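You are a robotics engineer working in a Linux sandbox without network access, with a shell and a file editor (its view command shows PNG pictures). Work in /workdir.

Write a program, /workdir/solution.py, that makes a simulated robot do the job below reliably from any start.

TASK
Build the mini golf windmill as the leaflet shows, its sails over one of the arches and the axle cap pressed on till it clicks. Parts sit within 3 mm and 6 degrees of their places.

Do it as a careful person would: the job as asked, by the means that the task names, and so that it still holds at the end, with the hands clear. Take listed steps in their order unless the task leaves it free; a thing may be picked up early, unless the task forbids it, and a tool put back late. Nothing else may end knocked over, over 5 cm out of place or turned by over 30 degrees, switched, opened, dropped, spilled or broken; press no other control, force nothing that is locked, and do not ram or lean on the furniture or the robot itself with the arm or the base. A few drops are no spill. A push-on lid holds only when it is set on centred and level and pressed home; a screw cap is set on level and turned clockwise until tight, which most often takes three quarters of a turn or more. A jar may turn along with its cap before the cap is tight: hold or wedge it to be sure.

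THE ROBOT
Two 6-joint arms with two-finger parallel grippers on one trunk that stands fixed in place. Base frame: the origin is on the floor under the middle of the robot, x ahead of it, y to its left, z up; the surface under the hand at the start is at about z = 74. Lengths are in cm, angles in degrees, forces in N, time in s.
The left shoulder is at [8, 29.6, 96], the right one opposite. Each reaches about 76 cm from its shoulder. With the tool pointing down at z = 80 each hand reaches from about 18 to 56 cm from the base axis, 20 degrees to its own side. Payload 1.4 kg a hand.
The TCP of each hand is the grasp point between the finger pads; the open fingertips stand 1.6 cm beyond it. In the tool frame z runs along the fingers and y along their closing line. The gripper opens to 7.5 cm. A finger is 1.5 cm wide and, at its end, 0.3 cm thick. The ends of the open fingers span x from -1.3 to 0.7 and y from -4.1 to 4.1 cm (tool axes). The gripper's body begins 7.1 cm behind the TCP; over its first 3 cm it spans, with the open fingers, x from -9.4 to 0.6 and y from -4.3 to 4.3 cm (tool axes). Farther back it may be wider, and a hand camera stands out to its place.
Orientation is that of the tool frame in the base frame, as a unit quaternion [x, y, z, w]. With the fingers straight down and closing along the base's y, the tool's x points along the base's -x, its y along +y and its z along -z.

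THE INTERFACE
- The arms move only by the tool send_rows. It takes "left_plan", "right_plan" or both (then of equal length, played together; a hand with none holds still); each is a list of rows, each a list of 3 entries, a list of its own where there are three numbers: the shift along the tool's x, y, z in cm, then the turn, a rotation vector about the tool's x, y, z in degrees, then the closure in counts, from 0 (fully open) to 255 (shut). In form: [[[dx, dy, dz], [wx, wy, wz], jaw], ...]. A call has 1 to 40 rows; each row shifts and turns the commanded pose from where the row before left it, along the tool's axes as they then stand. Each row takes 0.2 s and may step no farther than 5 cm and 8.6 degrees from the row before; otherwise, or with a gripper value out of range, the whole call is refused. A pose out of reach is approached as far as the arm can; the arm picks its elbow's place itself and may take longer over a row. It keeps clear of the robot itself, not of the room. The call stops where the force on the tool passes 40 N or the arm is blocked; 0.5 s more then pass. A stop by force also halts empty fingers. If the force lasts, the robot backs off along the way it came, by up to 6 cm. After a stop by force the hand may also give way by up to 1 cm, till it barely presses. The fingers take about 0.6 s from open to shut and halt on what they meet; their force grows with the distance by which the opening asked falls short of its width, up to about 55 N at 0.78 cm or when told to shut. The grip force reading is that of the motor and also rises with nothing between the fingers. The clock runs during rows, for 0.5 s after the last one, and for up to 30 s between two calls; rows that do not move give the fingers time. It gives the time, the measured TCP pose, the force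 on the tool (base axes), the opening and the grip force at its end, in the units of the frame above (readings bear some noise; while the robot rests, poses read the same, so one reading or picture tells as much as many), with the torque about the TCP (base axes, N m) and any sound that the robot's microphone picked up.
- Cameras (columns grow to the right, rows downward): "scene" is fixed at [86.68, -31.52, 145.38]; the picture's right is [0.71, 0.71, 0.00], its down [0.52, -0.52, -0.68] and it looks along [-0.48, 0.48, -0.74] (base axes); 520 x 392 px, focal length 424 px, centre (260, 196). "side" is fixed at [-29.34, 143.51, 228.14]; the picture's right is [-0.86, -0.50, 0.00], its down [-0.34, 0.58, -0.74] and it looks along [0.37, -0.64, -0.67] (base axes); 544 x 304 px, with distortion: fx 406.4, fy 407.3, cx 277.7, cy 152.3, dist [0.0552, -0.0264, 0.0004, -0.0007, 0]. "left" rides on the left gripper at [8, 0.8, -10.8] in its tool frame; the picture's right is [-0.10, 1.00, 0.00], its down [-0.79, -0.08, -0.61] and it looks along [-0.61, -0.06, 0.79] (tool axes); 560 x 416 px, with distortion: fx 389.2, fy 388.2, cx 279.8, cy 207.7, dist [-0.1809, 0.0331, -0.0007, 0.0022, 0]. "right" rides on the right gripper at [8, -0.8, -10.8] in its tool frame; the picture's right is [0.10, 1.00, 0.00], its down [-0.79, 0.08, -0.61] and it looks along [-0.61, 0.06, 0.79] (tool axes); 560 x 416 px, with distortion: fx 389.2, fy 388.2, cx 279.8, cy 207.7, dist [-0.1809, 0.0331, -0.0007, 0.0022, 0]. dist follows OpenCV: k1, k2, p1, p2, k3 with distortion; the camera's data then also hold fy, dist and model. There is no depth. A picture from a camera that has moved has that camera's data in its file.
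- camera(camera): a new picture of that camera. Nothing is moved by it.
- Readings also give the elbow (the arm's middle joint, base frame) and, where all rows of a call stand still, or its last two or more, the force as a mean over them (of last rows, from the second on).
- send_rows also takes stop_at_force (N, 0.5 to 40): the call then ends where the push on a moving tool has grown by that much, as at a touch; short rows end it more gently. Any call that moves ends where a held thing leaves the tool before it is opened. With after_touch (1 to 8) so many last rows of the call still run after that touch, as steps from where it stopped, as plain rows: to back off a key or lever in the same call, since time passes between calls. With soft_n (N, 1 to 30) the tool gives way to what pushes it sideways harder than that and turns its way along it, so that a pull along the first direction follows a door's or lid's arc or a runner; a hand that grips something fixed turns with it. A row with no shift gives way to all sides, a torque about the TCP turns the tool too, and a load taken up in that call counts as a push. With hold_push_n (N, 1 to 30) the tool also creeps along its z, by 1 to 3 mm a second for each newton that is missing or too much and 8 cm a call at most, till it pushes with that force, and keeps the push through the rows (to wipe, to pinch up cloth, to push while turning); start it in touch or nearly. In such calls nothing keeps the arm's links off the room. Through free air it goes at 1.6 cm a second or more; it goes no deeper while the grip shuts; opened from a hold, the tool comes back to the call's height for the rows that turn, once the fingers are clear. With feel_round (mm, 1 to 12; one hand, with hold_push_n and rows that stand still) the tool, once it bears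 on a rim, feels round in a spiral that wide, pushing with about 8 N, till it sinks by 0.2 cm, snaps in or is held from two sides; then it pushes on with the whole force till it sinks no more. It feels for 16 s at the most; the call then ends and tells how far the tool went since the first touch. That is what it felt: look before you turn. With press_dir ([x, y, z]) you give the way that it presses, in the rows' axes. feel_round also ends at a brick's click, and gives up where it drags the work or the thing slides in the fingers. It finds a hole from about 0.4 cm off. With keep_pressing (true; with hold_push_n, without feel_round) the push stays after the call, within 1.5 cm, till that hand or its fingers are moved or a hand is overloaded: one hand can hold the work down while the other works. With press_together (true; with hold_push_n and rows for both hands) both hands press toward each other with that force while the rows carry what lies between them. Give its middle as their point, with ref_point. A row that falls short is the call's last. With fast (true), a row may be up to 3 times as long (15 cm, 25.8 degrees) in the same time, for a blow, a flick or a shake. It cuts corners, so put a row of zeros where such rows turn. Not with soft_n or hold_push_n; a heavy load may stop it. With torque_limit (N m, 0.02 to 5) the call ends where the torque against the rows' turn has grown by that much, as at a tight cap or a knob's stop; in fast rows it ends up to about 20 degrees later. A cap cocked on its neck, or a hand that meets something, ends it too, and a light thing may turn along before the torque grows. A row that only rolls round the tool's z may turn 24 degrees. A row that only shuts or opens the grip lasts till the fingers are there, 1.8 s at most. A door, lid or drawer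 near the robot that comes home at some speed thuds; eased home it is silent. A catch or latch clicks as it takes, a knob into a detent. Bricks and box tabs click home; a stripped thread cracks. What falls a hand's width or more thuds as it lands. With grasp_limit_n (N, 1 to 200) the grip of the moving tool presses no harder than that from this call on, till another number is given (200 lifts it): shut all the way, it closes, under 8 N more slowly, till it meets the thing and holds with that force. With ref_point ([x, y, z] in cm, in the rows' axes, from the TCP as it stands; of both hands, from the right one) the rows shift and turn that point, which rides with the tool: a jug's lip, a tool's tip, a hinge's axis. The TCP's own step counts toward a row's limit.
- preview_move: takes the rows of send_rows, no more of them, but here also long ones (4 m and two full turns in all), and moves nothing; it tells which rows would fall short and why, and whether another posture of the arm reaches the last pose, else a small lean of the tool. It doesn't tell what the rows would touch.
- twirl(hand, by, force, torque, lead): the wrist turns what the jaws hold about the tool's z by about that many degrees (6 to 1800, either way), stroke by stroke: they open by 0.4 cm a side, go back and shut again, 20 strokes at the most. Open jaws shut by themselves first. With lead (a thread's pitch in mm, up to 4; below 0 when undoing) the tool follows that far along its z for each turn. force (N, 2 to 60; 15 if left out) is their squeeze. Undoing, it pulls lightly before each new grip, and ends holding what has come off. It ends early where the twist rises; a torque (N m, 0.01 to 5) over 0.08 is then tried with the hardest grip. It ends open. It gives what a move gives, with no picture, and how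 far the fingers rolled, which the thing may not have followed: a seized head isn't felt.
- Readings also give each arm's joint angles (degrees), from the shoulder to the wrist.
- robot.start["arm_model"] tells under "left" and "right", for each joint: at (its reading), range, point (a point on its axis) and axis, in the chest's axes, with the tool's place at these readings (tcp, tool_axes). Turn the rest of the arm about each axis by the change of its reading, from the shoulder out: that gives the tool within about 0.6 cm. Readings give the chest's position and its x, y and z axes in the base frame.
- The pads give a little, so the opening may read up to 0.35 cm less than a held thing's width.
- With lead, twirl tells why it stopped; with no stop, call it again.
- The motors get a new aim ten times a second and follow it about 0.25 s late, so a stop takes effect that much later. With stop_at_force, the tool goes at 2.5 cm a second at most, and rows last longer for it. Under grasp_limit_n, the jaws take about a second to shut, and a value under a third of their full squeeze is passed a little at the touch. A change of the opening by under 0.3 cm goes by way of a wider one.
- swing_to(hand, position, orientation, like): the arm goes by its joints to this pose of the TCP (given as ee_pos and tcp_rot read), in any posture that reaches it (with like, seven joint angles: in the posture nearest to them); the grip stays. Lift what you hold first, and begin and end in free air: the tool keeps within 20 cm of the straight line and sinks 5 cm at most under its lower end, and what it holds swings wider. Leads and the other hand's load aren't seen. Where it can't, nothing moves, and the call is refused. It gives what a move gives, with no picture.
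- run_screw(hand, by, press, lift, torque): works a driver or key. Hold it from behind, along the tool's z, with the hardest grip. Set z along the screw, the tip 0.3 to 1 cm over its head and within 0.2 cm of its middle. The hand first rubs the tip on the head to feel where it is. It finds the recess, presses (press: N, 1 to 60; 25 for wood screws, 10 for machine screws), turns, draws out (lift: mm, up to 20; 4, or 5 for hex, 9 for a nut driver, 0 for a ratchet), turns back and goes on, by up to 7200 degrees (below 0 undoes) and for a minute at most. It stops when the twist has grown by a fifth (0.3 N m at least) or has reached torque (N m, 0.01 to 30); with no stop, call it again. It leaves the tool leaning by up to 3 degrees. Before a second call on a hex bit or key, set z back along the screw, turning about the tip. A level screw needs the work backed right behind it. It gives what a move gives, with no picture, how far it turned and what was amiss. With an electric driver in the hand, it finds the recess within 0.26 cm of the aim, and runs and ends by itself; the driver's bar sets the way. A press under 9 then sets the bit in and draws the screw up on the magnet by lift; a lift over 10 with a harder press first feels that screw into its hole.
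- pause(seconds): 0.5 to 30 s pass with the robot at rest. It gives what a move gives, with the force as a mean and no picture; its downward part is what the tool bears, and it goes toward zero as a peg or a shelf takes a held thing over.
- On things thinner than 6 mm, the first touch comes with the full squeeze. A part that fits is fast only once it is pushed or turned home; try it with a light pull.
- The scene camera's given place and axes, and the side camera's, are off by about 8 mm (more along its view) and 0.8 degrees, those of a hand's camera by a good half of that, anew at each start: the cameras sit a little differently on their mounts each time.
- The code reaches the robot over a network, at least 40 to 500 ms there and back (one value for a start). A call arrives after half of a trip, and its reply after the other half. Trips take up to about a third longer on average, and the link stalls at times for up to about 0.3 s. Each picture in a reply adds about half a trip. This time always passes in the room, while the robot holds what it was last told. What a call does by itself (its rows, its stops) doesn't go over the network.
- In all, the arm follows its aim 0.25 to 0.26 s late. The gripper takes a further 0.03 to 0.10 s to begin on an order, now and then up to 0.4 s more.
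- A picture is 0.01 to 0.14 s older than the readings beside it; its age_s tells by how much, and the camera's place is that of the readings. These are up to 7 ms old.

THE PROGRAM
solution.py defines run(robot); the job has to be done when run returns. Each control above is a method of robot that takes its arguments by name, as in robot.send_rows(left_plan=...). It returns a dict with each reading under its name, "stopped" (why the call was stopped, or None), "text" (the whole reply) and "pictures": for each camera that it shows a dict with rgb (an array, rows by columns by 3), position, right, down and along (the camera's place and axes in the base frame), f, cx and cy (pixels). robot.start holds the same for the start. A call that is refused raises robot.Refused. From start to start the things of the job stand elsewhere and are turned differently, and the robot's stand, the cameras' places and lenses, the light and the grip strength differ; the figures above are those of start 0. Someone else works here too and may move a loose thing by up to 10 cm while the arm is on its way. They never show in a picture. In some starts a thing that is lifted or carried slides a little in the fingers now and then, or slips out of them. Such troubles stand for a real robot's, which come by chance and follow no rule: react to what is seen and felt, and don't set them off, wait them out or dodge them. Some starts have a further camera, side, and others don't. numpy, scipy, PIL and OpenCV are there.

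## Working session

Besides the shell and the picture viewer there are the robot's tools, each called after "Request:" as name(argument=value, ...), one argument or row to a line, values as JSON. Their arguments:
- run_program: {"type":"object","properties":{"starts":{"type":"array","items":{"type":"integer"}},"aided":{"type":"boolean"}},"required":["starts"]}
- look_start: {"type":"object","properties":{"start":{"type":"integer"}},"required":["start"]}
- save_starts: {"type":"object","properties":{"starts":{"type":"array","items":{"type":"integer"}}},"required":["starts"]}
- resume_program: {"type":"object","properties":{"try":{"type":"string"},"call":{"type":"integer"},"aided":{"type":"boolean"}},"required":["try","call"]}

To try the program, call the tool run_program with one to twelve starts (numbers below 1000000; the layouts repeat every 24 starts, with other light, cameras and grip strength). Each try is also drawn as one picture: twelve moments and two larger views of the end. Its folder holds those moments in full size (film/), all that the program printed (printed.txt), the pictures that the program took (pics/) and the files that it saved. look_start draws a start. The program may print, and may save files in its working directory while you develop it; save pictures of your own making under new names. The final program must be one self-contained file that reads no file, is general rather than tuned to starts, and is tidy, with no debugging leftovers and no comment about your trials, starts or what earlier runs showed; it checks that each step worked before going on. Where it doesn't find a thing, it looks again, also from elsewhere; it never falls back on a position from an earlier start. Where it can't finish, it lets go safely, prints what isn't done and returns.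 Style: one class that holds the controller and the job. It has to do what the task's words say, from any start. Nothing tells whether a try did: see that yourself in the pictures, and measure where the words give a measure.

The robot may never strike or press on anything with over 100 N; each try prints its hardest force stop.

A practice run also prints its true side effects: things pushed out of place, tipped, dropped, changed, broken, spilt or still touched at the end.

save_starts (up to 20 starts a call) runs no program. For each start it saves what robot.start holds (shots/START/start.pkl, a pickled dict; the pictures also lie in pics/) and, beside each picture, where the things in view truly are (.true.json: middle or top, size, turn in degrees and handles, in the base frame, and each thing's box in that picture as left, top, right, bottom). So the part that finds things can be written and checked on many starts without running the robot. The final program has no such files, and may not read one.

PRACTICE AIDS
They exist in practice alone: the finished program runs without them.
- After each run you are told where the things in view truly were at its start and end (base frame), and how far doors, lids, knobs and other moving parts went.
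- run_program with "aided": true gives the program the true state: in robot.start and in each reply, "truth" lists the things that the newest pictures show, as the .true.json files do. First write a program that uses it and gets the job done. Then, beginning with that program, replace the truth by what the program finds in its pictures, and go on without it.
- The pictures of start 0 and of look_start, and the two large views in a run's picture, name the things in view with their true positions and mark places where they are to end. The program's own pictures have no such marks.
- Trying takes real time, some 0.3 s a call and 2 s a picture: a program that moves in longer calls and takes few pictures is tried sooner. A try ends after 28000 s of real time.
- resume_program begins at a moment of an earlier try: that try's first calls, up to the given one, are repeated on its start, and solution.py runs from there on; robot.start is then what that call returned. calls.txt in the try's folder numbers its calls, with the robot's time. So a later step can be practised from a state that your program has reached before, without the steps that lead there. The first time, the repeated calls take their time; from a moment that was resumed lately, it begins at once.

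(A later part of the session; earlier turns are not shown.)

```bash
cd /workdir; cat src/h_class.py
```

```text
# ---------------------------------------------------------------- the job

Trouble = RuntimeError


class WindmillBuilder:
    """Controls both arms and carries out the leaflet's steps."""

    def __init__(self, robot):
        self.robot = robot
        self.rng = np.random.default_rng(0)
        self.arms = {name: make_arm(robot.start, name) for name in ("left", "right")}
        self.fixed = {name: None for name in robot.start["pictures"] if name not in self.arms}
        self.casts, self.clicked, self.setbacks = {}, False, 0
        self.bodies = {body.name: body for body in make_kit()}
        self.stand, self.board, self.base, *self.parts = self.bodies.values()
        self.read(robot.start)

    # ------------------------------------------------------------ moving

    def other(self, arm):
        return self.arms["left" if arm.name == "right" else "right"]

    def read(self, reply):
        self.reply = reply
        for sound in re.findall(r"snap|click|pop", reply.get("heard") or ""):
            self.clicked = sound != "pop" and self.bodies["sails"].done
        for arm in self.arms.values():
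            R = Rotation.from_quat(reply[arm.name + "_tcp_rot"]).as_matrix()
            set_motors(arm, solve(arm, inv(arm.chest) @ pose(reply[arm.name + "_ee_pos"], R)))
            arm.width, arm.force = reply[arm.name + "_width"], np.array(reply[arm.name + "_wrist_force"])

    @staticmethod
    def rows(arm, commands):
        """Rows of tool steps for these commands, rounded as the robot rounds them, and their sum."""
        aim, rows = arm.aim, []
        for T in frames(arm, commands)[:, 6]:
            step = inv(aim) @ T
            shift, spin = step[:3, 3].round(2), np.degrees(rotvec(step)).round(2)
            rows.append([shift.tolist(), spin.tolist(), arm.jaw])
            aim = aim @ pose(shift, rot(np.radians(spin)))
        return rows, aim

    def send(self, *plans, **options):
        """Sends each arm, in pairs of arm and commands, through its commands for the motors."""
        for start in range(0, len(plans[1]), 40):
            for arm, commands in zip(plans[::2], plans[1::2]):
                low, high = arm.limits + [[DEGREE], [-DEGREE]]
                chunk = np.clip(commands[start:start + 40], np.maximum(low, [-9, -9, 18 * DEGREE, -9, -9, -9]), high)
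                options[arm.name + "_plan"], aim = self.rows(arm, chunk)
                for change in np.diff([arm.command, *chunk], axis=0):
                    arm.lead = np.clip(arm.lead + change, -FRICTION, FRICTION)
                arm.in_step, arm.aim, arm.command = False, aim, chunk[-1]
            self.read(self.robot.send_rows(**options))
            self.log("send", arm.name, len(chunk), "lag", (arm.command - arm.motors) / DEGREE, "F", arm.force, "w", arm.width, self.reply["stopped"], lvl=2)  #dbg
            if self.reply["stopped"]:
                raise Trouble(f"a move was stopped: {self.reply['stopped']}")
            for arm in plans[::2]:
                arm.in_step = True

    def follow(self, arm, commands):
        """Sends commands that nothing should resist, and checks that the arm has got there."""
        self.send(arm, commands)
        miss = gap(arm.aim, frames(arm, arm.motors)[6])
        if norm(miss[:3]) > 1.5 or norm(miss[3:]) > 4 * DEGREE:
            self.get_in_step(arm)
            arm.way_out = Z
            raise Trouble(f"the {arm.name} arm fell short")

    def get_in_step(self, arm):
        """Gives the arm a command in absolute terms, from which later rows are counted."""
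        arm.command, arm.aim = arm.motors, frames(arm, arm.motors)[6]
        T = arm.chest @ arm.aim
        self.read(self.robot.swing_to(hand=arm.name, position=T[:3, 3].tolist(),
                                      orientation=Rotation.from_matrix(T[:3, :3]).as_quat().tolist()))
        arm.in_step = True

    def glide(self, arm, goal, speed=4.0):
        """Moves the tool along a straight line, at so many cm a second."""
        d = gap(goal, arm.tool)
        count = int(max(norm(d[:3]) / (0.2 * speed), norm(d[3:]) / (3 * DEGREE))) + 1
        path = joints_for(arm, nudge(arm.tool, np.linspace(0, d, count + 1)[1:]))
        if not np.isfinite(path).all():
            raise Trouble("the straight way is out of reach")
        lag = np.clip(arm.command - arm.motors + take_up(arm, path[-1] - arm.q), -DEGREE, DEGREE)
        self.follow(arm, motors_for(arm, path)[0] + lag)

    def creep(self, arm, goal, point, way, step=0.3, within=np.inf, steer=0.6):
        """Moves a point of the tool to its goal in short steps along `way`, and steers it onto its
        line with the three large joints, which stick least. It ends `within` so much of that line.
        False if the way was barred."""
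        goal, arm.way_out = goal @ pose(point), -way
        for count in range(40):
            miss = gap(goal, arm.tool @ pose(point))
            ahead, aside = miss[:3] @ way, across(miss[:3], way)
            J = jacobian(arm, point)
            lag = J @ (arm.command - arm.motors)
            self.log("  creep", dg(miss), "lag", dg(lag), arm.force, lvl=2)  #dbg
            if lag[:3] @ way > 1.1 or (lag[:3] @ way > 0.4 and -arm.force @ way > 7):
                return False
            if ahead < 0.07 and norm(aside) < within:
                break
            within += 0.005 * (ahead < 0.07)
            stride = np.clip(ahead if within > 1 else 0.6 * ahead, -0.1 * (ahead < -0.1), max(step, 0.25 * ahead))
            spin = limited(lag[3:] + 0.4 * miss[3:], 1.5 * DEGREE) - lag[3:]
            spin *= ahead > 0.5 and norm(miss[3:]) > 0.4 * DEGREE
            sideways = across(lag[:3], way)
            sideways = limited(sideways + limited(steer * aside, 0.15 + 0.1 * ahead), DEGREE * norm(J[:3, 1])) - sideways
            spin += limited(J[3:, :3] @ np.linalg.solve(J[:3, :3], sideways), 2.5 * DEGREE * norm(sideways))
            change = np.linalg.solve(J, np.r_[way * stride + sideways, spin])
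            if count == 0:
                change += take_up(arm, np.linalg.solve(J, np.r_[way * ahead, 0, 0, 0]))
            self.send(arm, np.linspace(arm.command, arm.command + change, 2 + int(stride / 0.5))[1:])
        return True

    def grip(self, arm, width, **options):
        arm.jaw = int(np.clip(255 * (1 - width / OPENING), 0, 255))
        self.send(arm, np.array([arm.command] * 2), **options)

    def open(self, arm, width=OPENING):
        """Sets the empty fingers to this width, where they have room for it."""
        self.back_off(arm)
        widths = np.linspace(arm.width, min(width, OPENING), 9)[1:]
        if abs(arm.width - widths[-1]) > 0.15:
            if any(self.room(arm, arm.q[None], each) < 0.7 for each in widths):
                self.withdraw(arm)
            self.grip(arm, width)

    # ------------------------------------------------------------ planning moves

    def surroundings(self):
        """The table, the leaflet's easel and the robot's stand."""
        return [box((-99, 99), (-99, 99), (-50, 0)),
                box((0, 30), (-25, 25), (-20, 32)) @ inv(pose(17 * X, turn(Y, 28.8))),
                hulls_of(self.stand)[0]]

    def obstacles(self, *without):
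        """The surroundings and every thing whose place is known."""
        without += tuple(arm.held for arm in self.arms.values())
        return self.surroundings() + [h for body in self.bodies.values()
                                      if body.T is not None and body not in without for h in hulls_of(body)]

    @staticmethod
    def clutter():
        """The table beyond the board's ends, where other things may lie."""
        heap = np.array([[x, y, z] for x in (-15, 35) for y, z in ((29, 0), (29, 2), (35, 8), (70, 8))])
        return [hull(heap), hull(heap * [1, -1, 1])]

    def load(self, arm):
        points = apply(arm.grip, arm.held.shape.points) if arm.held else np.zeros((0, 3))
        return points[::len(points) // 120 + 1]

    def room(self, arm, q, width):
        """The spare room round the arm in each of these postures."""
        other = self.other(arm)
        return clearance(arm, q, width, self.obstacles() + arm_hulls(other, other.q, other.width), self.load(arm))[0]

    def route(self, arm, goal, margin, direct):
        """Postures between which the arm can go to the goal in straight lines of its joints, with
        this margin on its way, and in a single line only if `direct`. None if there are none."""
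        other = self.other(arm)
        hulls = self.obstacles() + self.clutter() + arm_hulls(other, other.q, other.width)

        def room(q):
            return clearance(arm, q, arm.width, hulls, self.load(arm))[0]

        nodes = ends = np.array([arm.q, goal])
        room_at_ends = room(ends)

        @functools.cache
        def clear(i, k):
            line = np.linspace(nodes[i], nodes[k], int(norm(nodes[k] - nodes[i]) / (2 * DEGREE)) + 3)
            need = (room_at_ends - 0.1 + 5 * norm(line[:, None] - ends, axis=2)).min(1).clip(None, margin)
            return all((room(line[some]) > need[some]).all() for some in (slice(1, None, 5), slice(None)))

        if direct and clear(0, 1):
            return ends
        middles = tool_at(arm, arm.q + self.rng.uniform(-0.3, 1.3, (300, 1)).clip(0, 1) * (goal - arm.q))
        sizes = self.rng.uniform(0.3, 1.1, (300, 1))
        vias = joints_for(arm, shifted(middles, sizes * self.rng.normal([-3, 0, 9], [7, 8, 6], (300, 3))))
        vias = vias + sizes ** 3 * self.rng.normal(0, [0, 0, 0, 0.3, 0.3, 0.3], vias.shape)
        vias = vias[strain(arm, vias) < 0.7 + strain(arm, ends).clip(None, 1).max()]
        nodes = np.vstack([ends, vias[room(vias) > margin + 0.4][:100]])
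        lengths = norm((nodes[:, None] - nodes) * [2, 2, 2, 1, 1, 0.5], axis=2) + 0.3
        lengths[:2, :2] = np.inf
        for _ in range(400):
            before, path = dijkstra(lengths, indices=0, return_predecessors=True)[1], [1]
            while path[0] > 0:
                path.insert(0, before[path[0]])
            if path[0] < 0:
                break
            blocked = next((edge for edge in zip(path, path[1:]) if not clear(*sorted(edge))), None)
            if not blocked:
                return nodes[path]
            lengths[blocked] = lengths[blocked[::-1]] = np.inf
        return None

    @staticmethod
    def paced(arm, stops):
        """Commands for the motors that lead through these postures, slowing down at each."""
        path = []
        for a, b in zip(stops, stops[1:]):
            poses = tool_at(arm, np.linspace(a, b, 11))
            steps = inv(poses[:-1]) @ poses[1:]
            count = 3 + int(10 * max(norm(steps[:, :3, 3], axis=1).max() / 3.2,
                                     norm(rotvec(steps), axis=1).max() / (6 * DEGREE)))
            pace = np.minimum(3, 1 + np.minimum(np.arange(count), np.arange(count)[::-1])).cumsum()
            path += list(a + np.outer(pace / pace[-1], b - a))
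        return motors_for(arm, np.array(path))[0]

    def is_allowed(self, arm, commands):
        """Asks the robot whether the arm can follow these commands."""
        sketch = self.rows(arm, commands[::-(len(commands) // 40 + 1)][::-1])[0]
        preview = self.robot.preview_move(**{arm.name + "_plan": sketch})["text"]
        if "every row is in reach" not in preview: self.log("PREVIEW", preview[:400])  #dbg
        return "every row is in reach" in preview

    def travel(self, arm, goal):
        """Goes to a posture through free air. An idle other arm makes way if need be."""
        if not np.isfinite(goal).all():
            raise Trouble(f"the {arm.name} arm's goal is out of reach")
        self.back_off(arm)
        direct = True
        for margin in (1.8, 1.8, 1.8, 1.2, 1.2, 1.2, 0.7, 0.7):
            stops = self.route(arm, goal, margin, direct)
            direct &= stops is None
            if stops is not None and self.is_allowed(arm, commands := self.paced(arm, stops)):
                self.log("travel", arm.name, margin, len(stops) - 1, len(commands), goal / DEGREE, tool_at(arm, goal)[:3, 3])  #dbg
                return self.follow(arm, commands)
            if not self.other(arm).held and goal is not arm.home:
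                self.withdraw(self.other(arm))
        arm.in_step = False
        raise Trouble(f"the {arm.name} arm has no free way")

    def viewpoint(self, arm, target, prefer, distances=(26, 33), avoid=()):
        """A posture from which the hand's camera sees the target. `prefer` gives a cost for each
        direction from the target to the camera."""
        grid = np.meshgrid(np.arange(0, 360, 20), [10, 22, 35, 50, 65, 80], np.arange(-120, 121, 30), distances)
        azimuth, elevation, roll, away = (g.ravel() + self.rng.uniform(-2, 2, g.size) for g in grid)
        sight = turn(Z, azimuth) @ turn(Y, 90 + elevation) @ turn(Z, roll)
        R, back = sight @ turn(Y, 28), -sight[:, :, 2]
        q = joints_for(arm, pose(target + back * away[:, None] - R @ arm.mount[:3, 3], R))
        cost = strain(arm, q) + prefer(back) + 0.015 * away + 0.08 * np.nan_to_num(norm(q - arm.q, axis=1))
        best = np.argsort(cost)[:min(600, np.isfinite(cost).sum())]
        if len(best):
            other = self.other(arm)
            hulls = self.obstacles() + arm_hulls(other, other.q, other.width) + list(avoid)
            room = clearance(arm, q[best], arm.width, hulls + self.clutter(), self.load(arm))[0]
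            for i in best[room > 3]:
                if not screened(target + back[[i]] * 7, target + back[i] * away[i], hulls)[0]:
                    return q[i]
        raise Trouble(f"the {arm.name} hand has no place to look from")

    # ------------------------------------------------------------ looking

    def known(self):
        return [body for body in self.bodies.values() if not body.lost]

    def holder(self, part):
        return next((arm for arm in self.arms.values() if arm.held is part), None)

    def riders(self, body):
        """The fitted parts that move along with the body."""
        return [rider for part in self.parts if part.done and part.on == body.name
                for rider in [part] + self.riders(part)]

    def picture(self, name):
        view = make_view(name, self.robot.camera(camera=name)["pictures"][name], self.casts.get(name, 0))
        arm = self.arms.get(name)
        if arm:
            view.T, terms = arm.tool @ arm.mount, camera_terms(arm)
            view.cov = terms @ arm.cov @ terms.T + spread(0.025, 0.09)
        elif self.fixed[name]:
            view.T, view.cov = self.fixed[name].T, self.fixed[name].cov + spread(0.03, 0.02)
        robot = [h for each in self.arms.values() for h in arm_hulls(each, each.q, each.width, loaded=False)]
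        view.screens = [h @ view.T for h in robot + (hulls_of(self.stand) if arm else [])]
        return view

    def balance(self, view):
        """Takes the camera's colour cast from the board and the green of the base."""
        casts = []
        for colour, top, half in (("board", pose(Z * BOARD_TOP), [14, 26, 0]),
                                  ("green", self.base.T, [6, 9, 0])):
            points = apply(top, 0.01 * Z + self.rng.uniform(-1, 1, (300, 3)) * half)
            points = points[sees(view, points, self.known())]
            if len(points) > 40:
                tones = np.median(sample(view.tones, project(view, points)), 0)
                casts.append(tones - COLOURS[colour][:3])
        if len(casts) == 2:
            self.casts[view.name] = np.mean(casts, 0)
            view.tones -= self.casts[view.name]

    def calibrate(self, arm, view):
        """Finds how the camera sits on its mount from the outline of the open fingers."""
        own = Record(**{**vars(view), "T": arm.mount, "cov": arm.cov[30:, 30:] + spread(0.04, 0.1),
                        "screens": []})
        before = own.cov
        fingers = Record(name="fingers", shape=finger_shape(arm.side, arm.width), T=pose(),
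                         cov=spread(0.002, 0.01))
        fit([own], [fingers], seek=[own])
        self.log("mount", arm.name, round(own.share, 2), dg(gap(own.T, arm.told_mount)))  #dbg
        if own.share > 0.85:
            learn(arm, np.eye(36)[30:], before, gap(own.T, arm.mount), own.cov)
        return own.share > 0.85

    def look(self, *names, seek=(), again=False):
        """Takes pictures and fits the cameras, the mill and the held part to them. The things in
        `seek` are fitted too, and may be as far off as their covariances say."""
        self.read(self.robot.pause(seconds=0.5))
        views, bodies = [self.picture(name) for name in names], self.known()
        self.board.cov = spread(0.002, 0.005)
        moving = [body for body in bodies if body.done or body in seek or self.holder(body)]
        for body in moving:
            body.riders = self.riders(body)
            body.cov = body.cov + spread(*PLAY.get(body.kind, (0.03, 0.3)), body.T)
        for thing in views + bodies:
            thing.prior = thing.T, thing.cov
        ties = [(part, body) for body in bodies for part in bodies
                if part.done and part.on == body.name and body is not self.base]
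        fit(views, bodies, seek=views + list(seek), ties=ties)
        for view in views: self.log("look", view.name, "%.2f of %d" % (view.share, view.expected), dg(gap(view.T, view.prior[0])), view=view)  #dbg
        self.log("   ", " ".join("%s %.2f/%d" % (b.name[:2] + b.kind[:4], b.share, b.expected) for b in bodies if b.expected > 3))  #dbg
        doubted = [view for view in views if view.name in self.arms and view.share < 0.8 and view.expected > 20]
        if doubted and not again:
            for view in doubted:
                loosen(self.arms[view.name])
            for body in bodies:
                body.T, body.cov = body.prior
            return self.look(*names, seek=seek, again=True)
        for body in bodies:
            if body not in moving or (body.share < 0.5 and body.expected > 5):
                body.T, body.cov = body.prior[0], AT_REST
                if body.done and (support := self.bodies.get(body.on)) in bodies:
                    body.T = support.T @ inv(support.prior[0]) @ body.T
        views = [view for view in views if view.share > 0.55 and view.expected > 20]
        for view in views:
            self.adopt(view)
        for arm in self.arms.values():
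            if arm.held:
                arm.grip = inv(arm.tool) @ arm.held.T
        sails = self.bodies["sails"]
        if views and sails in moving and not self.holder(sails) and sails.share < 0.7 and sails.expected > 60:
            self.recognise(sails, views, sails.T @ spins(48)[:12])  # they turn freely
        return views

    def adopt(self, view):
        """Takes over what a fitted view tells about its camera."""
        if view.name not in self.casts:
            self.balance(view)
        if view.name in self.fixed:
            self.fixed[view.name] = view
        else:
            arm, (T, cov) = self.arms[view.name], view.prior
            held, arm.held = arm.held, None
            learn(arm, camera_terms(arm), cov, gap(view.T, T), view.cov)
            arm.held = held

    def look_at(self, arm, target, direction=Z, distances=(33, 40)):
        self.open(arm)
        self.travel(arm, self.viewpoint(arm, target, lambda back: 3 * (1 - back @ unit(direction)), distances))
        return self.look(arm.name)

    def ground(self, xy):
        """The height of the table, or of the board, rack, base or deck over it, at each place."""
        height = np.zeros(len(xy))
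        for body in self.known():
            local = apply(inv(body.T), np.c_[xy, height])[:, :2]
            for solid in body.shape.solids[:{"board": None, "base": 1, "deck": 1}.get(body.kind, 0)]:
                inside = ((local > solid.outline.min(0)) & (local < solid.outline.max(0))).all(1)
                height[inside] = body.T[2, 3] + solid.high
        return height

    def try_pose(self, part, views, T, cov):
        """Fits a copy of the part to the views, from this pose on."""
        trial, others = make_body("trial", part.kind, T), [body for body in self.known() if body is not part]
        for _ in range(2):
            trial.cov = cov
            fit([Record(**vars(view)) for view in views], [trial], others, seek=[trial])
        in_the_open = distance(apply(trial.T, [part.shape.middle]), self.surroundings())[0] > -0.8
        trial.share *= in_the_open and trial.expected > min(11 * part.shape.radius, 60)
        return trial

    def recognise(self, part, views, hints):
        """Searches the views for the part near each of these poses."""
        tried = [self.try_pose(part, views, T, spread([0.3, 0.3, 0.6], 3, T)) for T in hints]
        self.log("hints", part.name, *["| %s %.2f/%d" % (t.T[:3, 3].round(1), t.share, t.expected) for t in tried])  #dbg
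        best = max(tried, key=lambda trial: trial.share, default=None)
        if best and best.share > 0.75:
            part.T, part.cov, part.share, part.lost = best.T, best.cov, best.share, False

    def guesses(self, part, views, turns, xy, margin):
        """The poses of the part, resting on the ground in these turns and with its middle over these
        places, that the views resemble most, each after its score."""
        others, shape, guesses = self.known(), part.shape, []
        for view in views:
            view.clear = clearings(view, others)
        for R in turns:
            points = (shape.points - shape.middle) @ R.T
            height = -points[:, 2].min()
            feet = points[points[:, 2] < 0.1 - height, :2]
            feet = (feet[np.r_[feet.argmin(0), feet.argmax(0)]] + feet.mean(0)) / 2
            spots = np.c_[xy, np.max([self.ground(xy + foot) for foot in feet], 0) + height]
            spots = spots[distance(spots, self.obstacles(part)) > 0.5 * min(height, 1)]
            total, weight = np.zeros(len(spots)), np.full(len(spots), 0.15)
            for view in views:
                here = sees(view, spots + 0.5 * height * Z, others)
                sharpness = np.minimum(1, view.focal[0] / norm(spots[here] - view.T[:3, 3], axis=1) / 10)
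                total[here] += sharpness * resemblance(view, shape, R, spots[here] - R @ shape.middle, margin)
                weight[here] += sharpness
            scores = total / weight
            guesses += [(scores[i], pose(spots[i] - R @ shape.middle, R)) for i in np.argsort(-scores)[:60]]
        return sorted(guesses, key=lambda guess: -guess[0])

    def sweep(self, part, views, turns, middle, half, margin, tries):
        """Searches an area for the part in these turns, and fits so many of the best guesses."""
        xy = np.stack(np.meshgrid(*(m + np.arange(-h, h, 1.5 * margin) for m, h in zip(middle, half))), -1)
        centre, size, tried = pose(part.shape.middle), part.shape.radius, []
        for score, T in self.guesses(part, views, turns, xy.reshape(-1, 2), margin):
            if all(norm(gap(T @ centre, trial.T @ centre)[:3]) > 1.5 for trial in tried):
                tried.append(self.try_pose(part, views, T, spread([margin, margin, 0.5 * margin + 0.1], 7)))
                tried[-1].score = score
                if len(tried) == tries or (tried[-1].share > 0.9 and tried[-1].expected > 20 * size):
                    break
        self.log("detect", part.name, *["| %s %.2f %.2f/%d" % (t.T[:3, 3].round(1), t.score, t.share, t.expected) for t in tried])  #dbg
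        best = max(tried, key=lambda trial: trial.share + trial.score, default=None)
        if best and best.share > 0.5 and best.score > 0.2:
            if best.share < 0.88:  # it may lean on something
                tilts = np.c_[np.zeros((6, 3)), turn(Z, np.arange(6) * 60) @ X * min(0.45, 1.3 / size)]
                leaning = shifted(nudge(best.T @ centre, tilts), 0.3 * Z) @ inv(centre)
                tried = [self.try_pose(part, views, T, spread(margin, 7)) for T in leaning]
                best = max(tried + [best], key=lambda trial: trial.share)
                self.log("leaning", *["| %s %.2f/%d" % (t.T[:3, 3].round(1), t.share, t.expected) for t in tried])  #dbg
            if best.share > 0.8:
                part.T, part.cov, part.lost = best.T, best.cov, False

    def detect(self, part, views, hints=(), middle=(0, 0), half=(24, 38)):
        """Searches the views for a lost part: at the hinted poses, then in each way that it can lie."""
        if not views:
            raise Trouble("the pictures don't show the work place")
        self.recognise(part, views, hints)
        margin = np.clip(0.12 * part.shape.radius, 0.22, 0.55)
        for rest in part.rests:
            if part.lost:
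                period = PERIOD.get(part.kind, 1) if abs(rest[2, 2]) > 0.9 else 360 / (1 + part.round)
                angles = np.arange(-period / 2, period / 2, np.degrees(2 * margin / part.shape.radius))
                self.sweep(part, views, turn(Z, angles) @ rest, middle, half, margin, 5)

    def find_board(self):
        """Lays the world frame on the board as a fixed camera sees it."""
        xy = np.array(list(itertools.product(np.arange(24, 62, 1.3), np.arange(-26, 26, 1.3))))
        spots, turns = np.c_[xy, np.full(len(xy), TABLE)], turn(Z, np.arange(-16, 17, 4))
        views, trials = [self.picture(name) for name in self.fixed], []
        for view in views:
            scores = np.array([resemblance(view, SHAPES["board with base"], R, spots, 1.0) for R in turns])
            best = np.unravel_index(scores.argmax(), scores.shape)
            trial = make_body("board", "board with base", pose(spots[best[1]], turns[best[0]]))
            for _ in range(2):
                trial.cov = spread(1.2, [0.8, 0.8, 2.5])
                racked = [make_body(p.name, p.kind, trial.T @ p.T) for p in self.parts if p.T is not None]
                fit([Record(**{**vars(view), "cov": spread(0.01, 0.01)})], [trial], racked, seek=[trial])
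            self.log("board", view.name, trial.T[:3, 3], rotvec(trial.T) / DEGREE, "%.2f %.2f/%d" % (scores.max(), trial.share, trial.expected))  #dbg
            trials.append(trial)
        best = max(trials, key=lambda trial: (trial.share - 0.5) * trial.expected)
        if best.share < 0.6 or best.expected < 40:
            return False
        world = inv(pose([*best.T[:2, 3], TABLE], rot(Z * rotvec(best.T))))
        for view in views:
            view.T, view.cov = world @ view.T, spread(1.3, 0.8)
            self.fixed[view.name] = view
        self.stand.T, self.stand.cov = world, spread([1.5, 1.5, 0.1], [0.05, 0.05, 0.8])
        for arm in self.arms.values():
            arm.base = world @ arm.base
            set_motors(arm, arm.motors)
        return True

    def scan(self, lean=0.0):
        """Views of the whole work place from all cameras, the hands leaning by chance so much."""
        empty = [arm for arm in self.arms.values() if not arm.held]
        for arm in empty:
            self.withdraw(arm)
        views = self.look(*self.fixed, seek=[self.stand])
        for arm in empty:
            for target, direction in (([2, 10, 0], [-0.3, 0.1, 1]), ([-11, 4, 0], [0.1, 0.3, 1]),
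                                      ([-8, 25, 0], [0, -0.1, 1]), ([9, 24, 0], [-0.6, 0.2, 1])):
                mirror, seen = np.array([1, arm.side, 1]), []
                with contextlib.suppress(Trouble):
                    seen = self.look_at(arm, target * mirror, direction * mirror + self.rng.normal(0, [lean, lean, 0]))
                if seen and arm.calibrations < 3:
                    arm.calibrations += self.calibrate(arm, seen[0])
                views += seen
            self.withdraw(arm)
        return views

    def survey(self):
        """Finds the board, calibrates both hands on it and finds the loose parts."""
        if not self.find_board():
            raise Trouble("the work board was not found")
        views = self.scan()
        for name in ("sails", "deck", "tube", "cap", "spacer"):
            self.detect(self.bodies[name], views)

    @staticmethod
    def is_withdrawn(arm):
        return norm(arm.q - arm.home) < 8 * DEGREE

    def withdraw(self, arm):
        """Takes the hand up and to its own side."""
        if not self.is_withdrawn(arm):
            self.travel(arm, arm.home)
```

```bash
cd /workdir; head -c 19000 src/i_job.py
```

```text
    def look_around(self, spot):
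        """Views of a spot from three sides, taken by the nearest empty hand."""
        arm = min(self.arms.values(), key=lambda arm: (bool(arm.held), norm(apply(arm.base, arm.links[0]) - spot)))
        if not self.other(arm).held:
            self.withdraw(self.other(arm))
        views = []
        for direction in self.rng.normal([[-0.3, -0.7, 1], [-1, 0, 1], [-0.3, 0.7, 1]], 0.12):
            with contextlib.suppress(Trouble):
                views += self.look_at(arm, spot, direction)
        return views or self.look(*self.fixed)

    def search(self, part):
        """Looks for a part: where it was, below that place and on its way to its seat first, then
        round about, also as it would lean on something, and then everywhere."""
        last, part.lost = part.T, True
        hints = [] if last is None else list(shifted(last, np.outer(np.arange(0, max(last[2, 3], 1), 1.2), -Z)))
        if part.origin is not None:
            seats, way = self.seats(part)
            for seat in seats[:max(1, len(seats) // len(part.twins))]:
                hints += list(shifted(seat, np.outer(np.arange(0, part.gates[0] + 0.5), -way)))
            hints.append(part.origin)
        if last is not None:
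            views = self.look_around(last[:3, 3] * [1, 1, 0.6])
            self.detect(part, views, hints, last[:2, 3], (16, 16))
            if part.lost:
                turns = turn(Z, self.rng.uniform(0, 360, 600)) @ np.resize(part.rests, (600, 3, 3))
                turns = rot(self.rng.normal(0, [0.35, 0.35, 0], (600, 3))) @ turns
                self.sweep(part, views, turns, last[:2, 3], (10, 10), 0.6, 12)
        if part.lost:
            self.detect(part, views := self.scan(lean=0.3), hints)
        if part.lost:
            raise Trouble(f"the {part.name} can't be found")
        part.steady = last is not None and norm(gap(part.T, last)[:3]) < 0.5
        self.tell_ends(part, views)
        self.log("FOUND", part.name, part.T[:3, 3], part.T[2, :3], part.steady, self.tru(part)[:34], lvl=0)  #dbg

    def tell_ends(self, part, views):
        """Turns the cap's pose over if its cork-lined open end is seen where its top should be."""
        if part.kind == "cap" and part.origin is not None and not self.is_engaged(part):
            vote, others = 0, [body for body in self.known() if body is not part]
            for view, (side, T) in itertools.product(views, [(1, part.T), (-1, part.T @ CAP_OVER)]):
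                points = apply(T, np.c_[circle(0, 0, 0.8, 12), np.full(12, CAP_HEIGHT)])
                tones = sample(view.tones, project(view, points))[sees(view, points, others)]
                facing = T[:3, 2] @ unit(view.T[:3, 3] - points[0])
                vote += side * max(facing - 0.25, 0) * np.tanh((tones[:, 1] + 0.42) / 0.15).sum()
            self.log("ends", vote)  #dbg
            if vote > 0.5:
                part.T = part.T @ CAP_OVER

    def inspect(self):
        """Checks that all that has been built is still in its place, and looks for what isn't."""
        built = [body for body in self.bodies.values() if body.done]
        views = self.look_around(np.mean([body.T[:3, 3] for body in built], 0))
        for body in built if views else []:
            before, trial = body.T, self.try_pose(body, views, body.T, spread(0.3, 2))
            self.log("inspect", body.name, "%.2f/%d" % (trial.share, trial.expected), dg(gap(trial.T, before)))  #dbg
            if trial.expected > 60 and trial.share > 0.7:
                body.T, body.lost = trial.T, False
            elif trial.expected > 60:
                with contextlib.suppress(Trouble):
                    self.search(body)
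            if trial.expected > 60 and body is not self.base:
                body.done = not body.lost and self.is_in_place(body)
            body.share = 1.0
            for rider in self.riders(body) if body.done else []:
                rider.T = body.T @ inv(before) @ rider.T
        self.bodies["cap"].done &= abs(self.skew()) < 4 * DEGREE
        self.log("SKEW %.1f" % (self.skew() / DEGREE), lvl=0)  #dbg

    # ------------------------------------------------------------ picking up

    def reach_costs(self, arm, tools, widths, hulls, back):
        """The cost of standing at each of the tool poses, and of coming there from `back`."""
        q, before = joints_for(arm, tools), joints_for(arm, shifted(tools, back))
        cost = strain(arm, q) + 0.5 * strain(arm, before)
        for width in np.unique(widths):
            some = np.isfinite(cost) & (widths == width)
            if some.any():
                room, bulk = np.minimum(clearance(arm, q[some], width, hulls),
                                        clearance(arm, before[some], width, hulls))
                heap = clearance(arm, q[some], width, self.clutter())[1]
                tightness = np.exp(-bulk.clip(0) / 0.6) + 0.5 * np.exp(-room.clip(0) / 0.15)
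                cost[some] += np.where(room < 0, np.inf, tightness + 0.3 * (1 - heap).clip(0))
        return cost

    def seat_of(self, part):
        """Where the part is to end. What goes onto the plain walls follows their top edges."""
        seat = self.bodies[part.on].T @ part.seat
        if part.kind in ("arched wall", "deck"):
            base, first, second = (apply(body.T, WALL_HEIGHT * Z) for body in [self.base] + self.parts[:2])
            return shifted(seat, (first + second) / 2 - base)
        return seat

    def seats(self, part):
        """The equal poses that the part may make for, and the way in which it goes there."""
        seat = self.seat_of(part)
        offset = shifted(part.slant, -part.detour * X) if self.holder(part) else pose()
        return seat @ offset @ part.ends, -seat[:3, 2]

    def seat_costs(self, arm, part, grasps, widths, credit=0.2):
        """The cost of fitting the part: by the way it is let go, by end pose and by grasp. `credit`
        is the share of the detour that counts toward the arm's reach."""
        seat, hulls, costs = self.seat_of(part), self.obstacles(part), []
        for short, slant, detour, cost in part.releases:
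            tools = (seat @ pose(short * Z) @ slant @ part.ends)[:, None] @ grasps
            back = seat[:3, :3] @ [-credit * detour, 0, part.gates[0] + 2 - short]
            costs.append(cost + self.reach_costs(arm, tools, widths + 1.2, hulls, back))
        return np.array(costs)

    def onward_costs(self, part):
        """For each arm, the cost of fitting the part once it is held in each grasp of each twin:
        by that arm itself, by handing it over, or by taking it anew."""
        direct = {name: self.seat_costs(arm, part, part.grasps, part.widths).min((0, 1)) + part.costs
                  for name, arm in self.arms.items()}
        costs, grasps = {}, part.twins[:, None] @ part.grasps
        for name, arm in self.arms.items():
            costs[name] = np.tile(np.minimum(direct[name], NEW_GRASP + part.costs), (len(grasps), 1))
            taker = direct[self.other(arm).name]
            good = np.argsort(taker)[:max(1, (taker < taker.min() + 1.5).sum())]
            for i in good[::len(good) // 8 + 1]:
                room = hands_apart(grasps, part.widths, part.grasps[i], part.widths[i])
                costs[name] = np.minimum(costs[name], HAND_OVER + taker[i] + part.costs + crowding(room))
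        return costs

    def way_up(self, part):
        """The way out of the part's place: straight up, unless its seat or the robot's stand is near."""
        if self.is_engaged(part):
            return -self.seats(part)[1]
        room = distance(part.T[:3, 3] * [1, 1, 0] + 7 * Z, hulls_of(self.stand))
        return unit(Z + X * np.clip(1 - room / 4.5, 0, 0.8))

    def plan_grasp(self, part):
        """The arm and the grasp that suit both the part's place and its seat best. With each setback,
        chance has more of a say."""
        options, grasps, onward = [], part.twins[:, None] @ part.grasps, self.onward_costs(part)
        for arm in self.arms.values():
            pick = self.reach_costs(arm, shifted(part.T, 0.15 * Z) @ grasps, part.widths + 2, self.obstacles(part),
                                    4.5 * self.way_up(part))
            eyes = apply(part.T @ grasps, [arm.mount[:3, 3]]).reshape(-1, 3)
            blind = screened(eyes, part.T[:3, 3], hulls_of(self.stand)).reshape(pick.shape)
            cost = pick + onward[arm.name] + 0.4 * blind + 0.25 * self.setbacks * self.rng.random(pick.shape)
            twin, i = np.unravel_index(cost.argmin(), cost.shape)
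            options.append((cost.min(), arm, grasps[twin, i], part.widths[i]))
            self.log("plan", part.name, arm.name, "%.2f = %.2f + %.2f" % (cost.min(), pick[twin, i], onward[arm.name][twin, i]), "best %.2f %.2f" % (pick.min(), onward[arm.name].min()), apply(part.grasps[i], PAD), part.grasps[i][:3, 2])  #dbg
        cost, *choice = min(options, key=lambda option: option[0])
        if not np.isfinite(cost):
            raise Trouble(f"no hand can take the {part.name} to its place")
        return choice

    def confirm(self, arm, part, may_be_hidden):
        """Measures anew the part that the hand is about to take."""
        for cameras in ([arm.name], [*self.arms, *self.fixed]):
            part.cov = part.cov + spread([0.2, 0.2, 0.05], [0.5, 0.5, 2])
            self.look(*cameras, seek=[part])
            self.log("confirm", part.name, "%.2f/%d" % (part.share, part.expected), part.T[:3, 3], self.tru(part))  #dbg
            if part.steady or (part.share > 0.65 if part.expected > 12 else may_be_hidden):
                return
        raise Trouble(f"the {part.name} isn't seen where it was")

    def close_on(self, arm, part, grasp, width):
        """Shuts the fingers on the part. Gives its pose in the tool's frame."""
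        grip = inv(arm.tool) @ part.T
        self.grip(arm, 0, grasp_limit_n=SQUEEZE[part.kind])
        self.log("gripped", arm.width, self.reply[arm.name + "_finger_force"], dg(gap(grip, inv(grasp))))  #dbg
        if max(0.3, width - 0.45) < arm.width < width + 0.3:
            return nudge(inv(grasp), gap(grip, inv(grasp)) * [1, 0, 1, 0, 1, 0])
        self.grip(arm, width + 2)
        raise Trouble(f"the fingers missed the {part.name}")

    def pick_up(self, part):
        """Takes hold of the part, and lifts it unless it is already on its way into its seat."""
        arm, grasp, width = self.plan_grasp(part)
        tool, lift = part.T @ grasp, self.way_up(part)
        up = unit(across(lift, tool[:3, 1]))
        above = 1.5 + (apply(part.T, part.shape.points) @ up).max() - (apply(tool, FINGER_TIP) @ up).min()
        self.withdraw(self.other(arm))
        self.open(arm, width + 2)
        self.travel(arm, joints_for(arm, shifted(tool, above * up)))
        for height, step in ((0.7, 0.5), (0, 0.25)):
            self.confirm(arm, part, may_be_hidden=height == 0)
            if not self.creep(arm, shifted(part.T @ grasp, height * up), PAD, -up, step):
                self.relax(arm)
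                if norm(gap(part.T @ grasp, arm.tool)[:3]) > 0.5:
                    raise Trouble(f"the fingers met something on their way to the {part.name}")
        arm.grip = self.close_on(arm, part, grasp, width)
        arm.held, arm.way_out, part.steady, part.detour = part, lift, False, 0
        if not self.is_engaged(part):
            part.origin = part.T if part.origin is None else part.origin
            self.glide(arm, shifted(arm.tool, 4.5 * lift), speed=2.5)
        return arm

    def plan_meeting(self, giver, part):
        """A posture in which to offer the held part, and the grasp with which the other hand takes it.
        None if there are none."""
        taker, grasps = self.other(giver), (part.twins[:, None] @ part.grasps).reshape(-1, 4, 4)
        widths = np.tile(part.widths, len(part.twins))
        cost = self.onward_costs(part)[taker.name].ravel()
        cost += crowding(hands_apart(grasps, widths, inv(giver.grip), giver.width))
        some = np.argsort(cost + self.rng.random(len(cost)))[:150]
        turns = Rotation.random(3000, random_state=self.rng).as_matrix()
        offers = solve(giver, pose(self.rng.normal([38, 0, 2], [4, 7, 4], (3000, 3)), turns))
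        offers = offers[strain(giver, offers) < 0.4]
        offers = offers[clearance(giver, offers, OPENING, self.obstacles(), self.load(giver))[0] > 3]
        tools = (tool_at(giver, offers) @ giver.grip)[:, None] @ grasps[some]
        q = joints_for(taker, np.array([tools, tools @ pose(-5 * Z)]))
        total = cost[some] + strain(taker, q).sum(0) + strain(giver, offers)[:, None]
        for i, k in zip(*np.unravel_index(np.argsort(total, axis=None)[:300], total.shape)):
            hulls = self.obstacles() + arm_hulls(giver, offers[i], giver.width)
            if total[i, k] < NEW_GRASP and clearance(taker, q[:, i, k], widths[some[k]] + 2, hulls)[1].min() > 1:
                self.log("MEET", part.name, total[i, k], offers[i] / DEGREE, q[0, i, k] / DEGREE, apply(grasps[some[k]], PAD), lvl=0)  #dbg
                return offers[i], grasps[some[k]], widths[some[k]]
        return None

    def examine(self, arm, part):
        """Has the other hand look from the side at how the part lies in the fingers."""
        other = self.other(arm)
        self.open(other)
        self.travel(other, self.viewpoint(other, apply(part.T, part.shape.middle),
                                          lambda back: -2 * abs(back @ arm.tool[:3, 1]) - back[:, 2]))
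        self.tell_ends(part, self.measure(arm, part, with_seat=False))
        arm.grip = inv(arm.tool) @ part.T

    def hand_over(self, giver, part, offer, grasp, width):
        """Passes the part to the other hand."""
        taker = self.other(giver)
        self.withdraw(taker)
        self.travel(giver, offer)
        self.examine(giver, part)
        self.open(taker, width + 2)
        self.travel(taker, joints_for(taker, part.T @ grasp @ pose(-5 * Z)))
        for short, step in ((2.8, 0.5), (0.7, 0.4), (0, 0.25)):
            part.cov = spread([0.08, 0.2, 0.08], 0.5, giver.tool)
            self.look(*self.arms, seek=[part])
            self.log("meeting", part.name, "%.2f/%d" % (part.share, part.expected), self.tru(part))  #dbg
            tool = part.T @ grasp @ pose(-short * Z)
            if not self.creep(taker, tool, PAD, tool[:3, 2], step):
                raise Trouble(f"the fingers met something on their way to the {part.name}")
        taker.grip = self.close_on(taker, part, grasp, width)
        giver.held, giver.way_out, taker.held = None, -giver.tool[:3, 2], part
        self.let_go(giver)
        return taker

    # ------------------------------------------------------------ fitting

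    def goal_of(self, part):
        """Of the equal poses in which the part may end, the nearest to its present one."""
        seats, way = self.seats(part)
        goal = seats[norm(gap(seats, part.T)[:, 3:], axis=1).argmin()]
        return goal @ pose(R=rot(Z * part.round * rotvec(inv(goal) @ part.T))), way

    def misfit(self, part, aside=0.0):
        """How far the part's leading end is before its seat and beside its way, and its tilt."""
        goal, way = self.goal_of(part)
        d = gap(part.T @ pose(part.tip), shifted(goal, aside) @ pose(part.tip))
        return np.array([-d[:3] @ way, norm(across(d[:3], way)), norm(d[3:]) / DEGREE])

    def is_engaged(self, part):
        return (self.misfit(part) < [part.gates[0] + 0.3, 1, 20]).all()

    def is_in_place(self, part):
        """Whether a fitted part hasn't come loose again. Those on the axle may slide along it, and
        can't leave it once the cap has clicked."""
        if part.on == "head":
            return self.clicked or (self.misfit(part) < [1.5, 1, 12]).all()
        return (self.misfit(part) < [0.5, 0.5, 7]).all()

    def is_seated(self, part):
        return (self.misfit(part) < [0.25, 0.3, 5]).all()

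    def carry(self, arm, part):
        """Settles how the held part will be let go, and brings it before its seat. Gives the arm
        that then holds it."""
        for hand_overs in range(4):
            cost, engaged = self.seat_costs(arm, part, inv(arm.grip)[None], arm.width, 0.7), self.is_engaged(part)
            release, end, _ = np.unravel_index(cost.argmin(), cost.shape)
            part.short, part.slant, detour, _ = part.releases[release]
            self.log("end", part.name, cost.min((1, 2)))  #dbg
            if engaged:
                return arm
            if cost.min() < HAND_OVER + 3 + hand_overs:
                part.detour = detour
                seats, way = self.seats(part)
                self.withdraw(self.other(arm))
                self.travel(arm, joints_for(arm, shifted(seats[end] @ inv(arm.grip), -way * (part.gates[0] + 2))))
                return arm
            if not (meeting := self.plan_meeting(arm, part) or self.plan_meeting(arm, part)):
                break
            arm = self.hand_over(arm, part, *meeting)
        self.put_down(arm)
        raise Trouble(f"the {part.name} lay badly in the fingers")

    def watch(self, arm, part, stray):
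        """Sets the other hand's camera where it sees from the side how the part goes in, or from
        somewhat elsewhere if it is to `stray`."""
        (goal, way), other = self.goal_of(part), self.other(arm)
        tool = shifted(goal, -way * part.short) @ inv(arm.grip)
        target = apply(goal, part.tip) - way * min(part.gates[0] + 1, 6)
        side = unit(np.cross(way, apply(tool, arm.mount[:3, 3]) - target))
        side = unit(side + 0.6 * stray * unit(across(self.rng.normal(size=3), side)))
        posture = np.where(np.isfinite(joints_for(arm, tool)).all(), joints_for(arm, tool), arm.q)
        self.open(other)
        self.travel(other, self.viewpoint(other, target, lambda back: 3 * (1 - abs(back @ side)),
                                          avoid=arm_hulls(arm, posture, arm.width)))
        self.log("observer", other.name, unit((other.tool @ other.mount)[:3, 3] - target), "side", side)  #dbg
        self.save(part.name + " again" * bool(stray))  #dbg
        self.measure(arm, part)

    def measure(self, arm, part, with_seat=True):
        """Measures the held part and its seat with both hands' cameras."""
        grip, support = arm.grip, self.bodies[part.on]
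        for doubt in (1, 4):
            part.cov = doubt ** 2 * spread([0.35, 0.15 / doubt, 0.35], [1, 2, 1], arm.tool)
            yielding = with_seat and (support.kind == "head" or doubt > 1)
            sway = doubt * spread([0.3, 0.1, 0.1], [0.4, 0.8, 1]) if yielding else spread(0.06, 0.2)
            support.cov = support.cov + sway
            views = self.look(*self.arms, seek=[part] + [support] * yielding)
            self.log("measure", part.name, "%.2f/%d %.2f/%d" % (part.share, part.expected, support.share, support.expected), dg(gap(part.T @ pose(part.tip), self.goal_of(part)[0] @ pose(part.tip))), "slid", dg(gap(arm.gr
```

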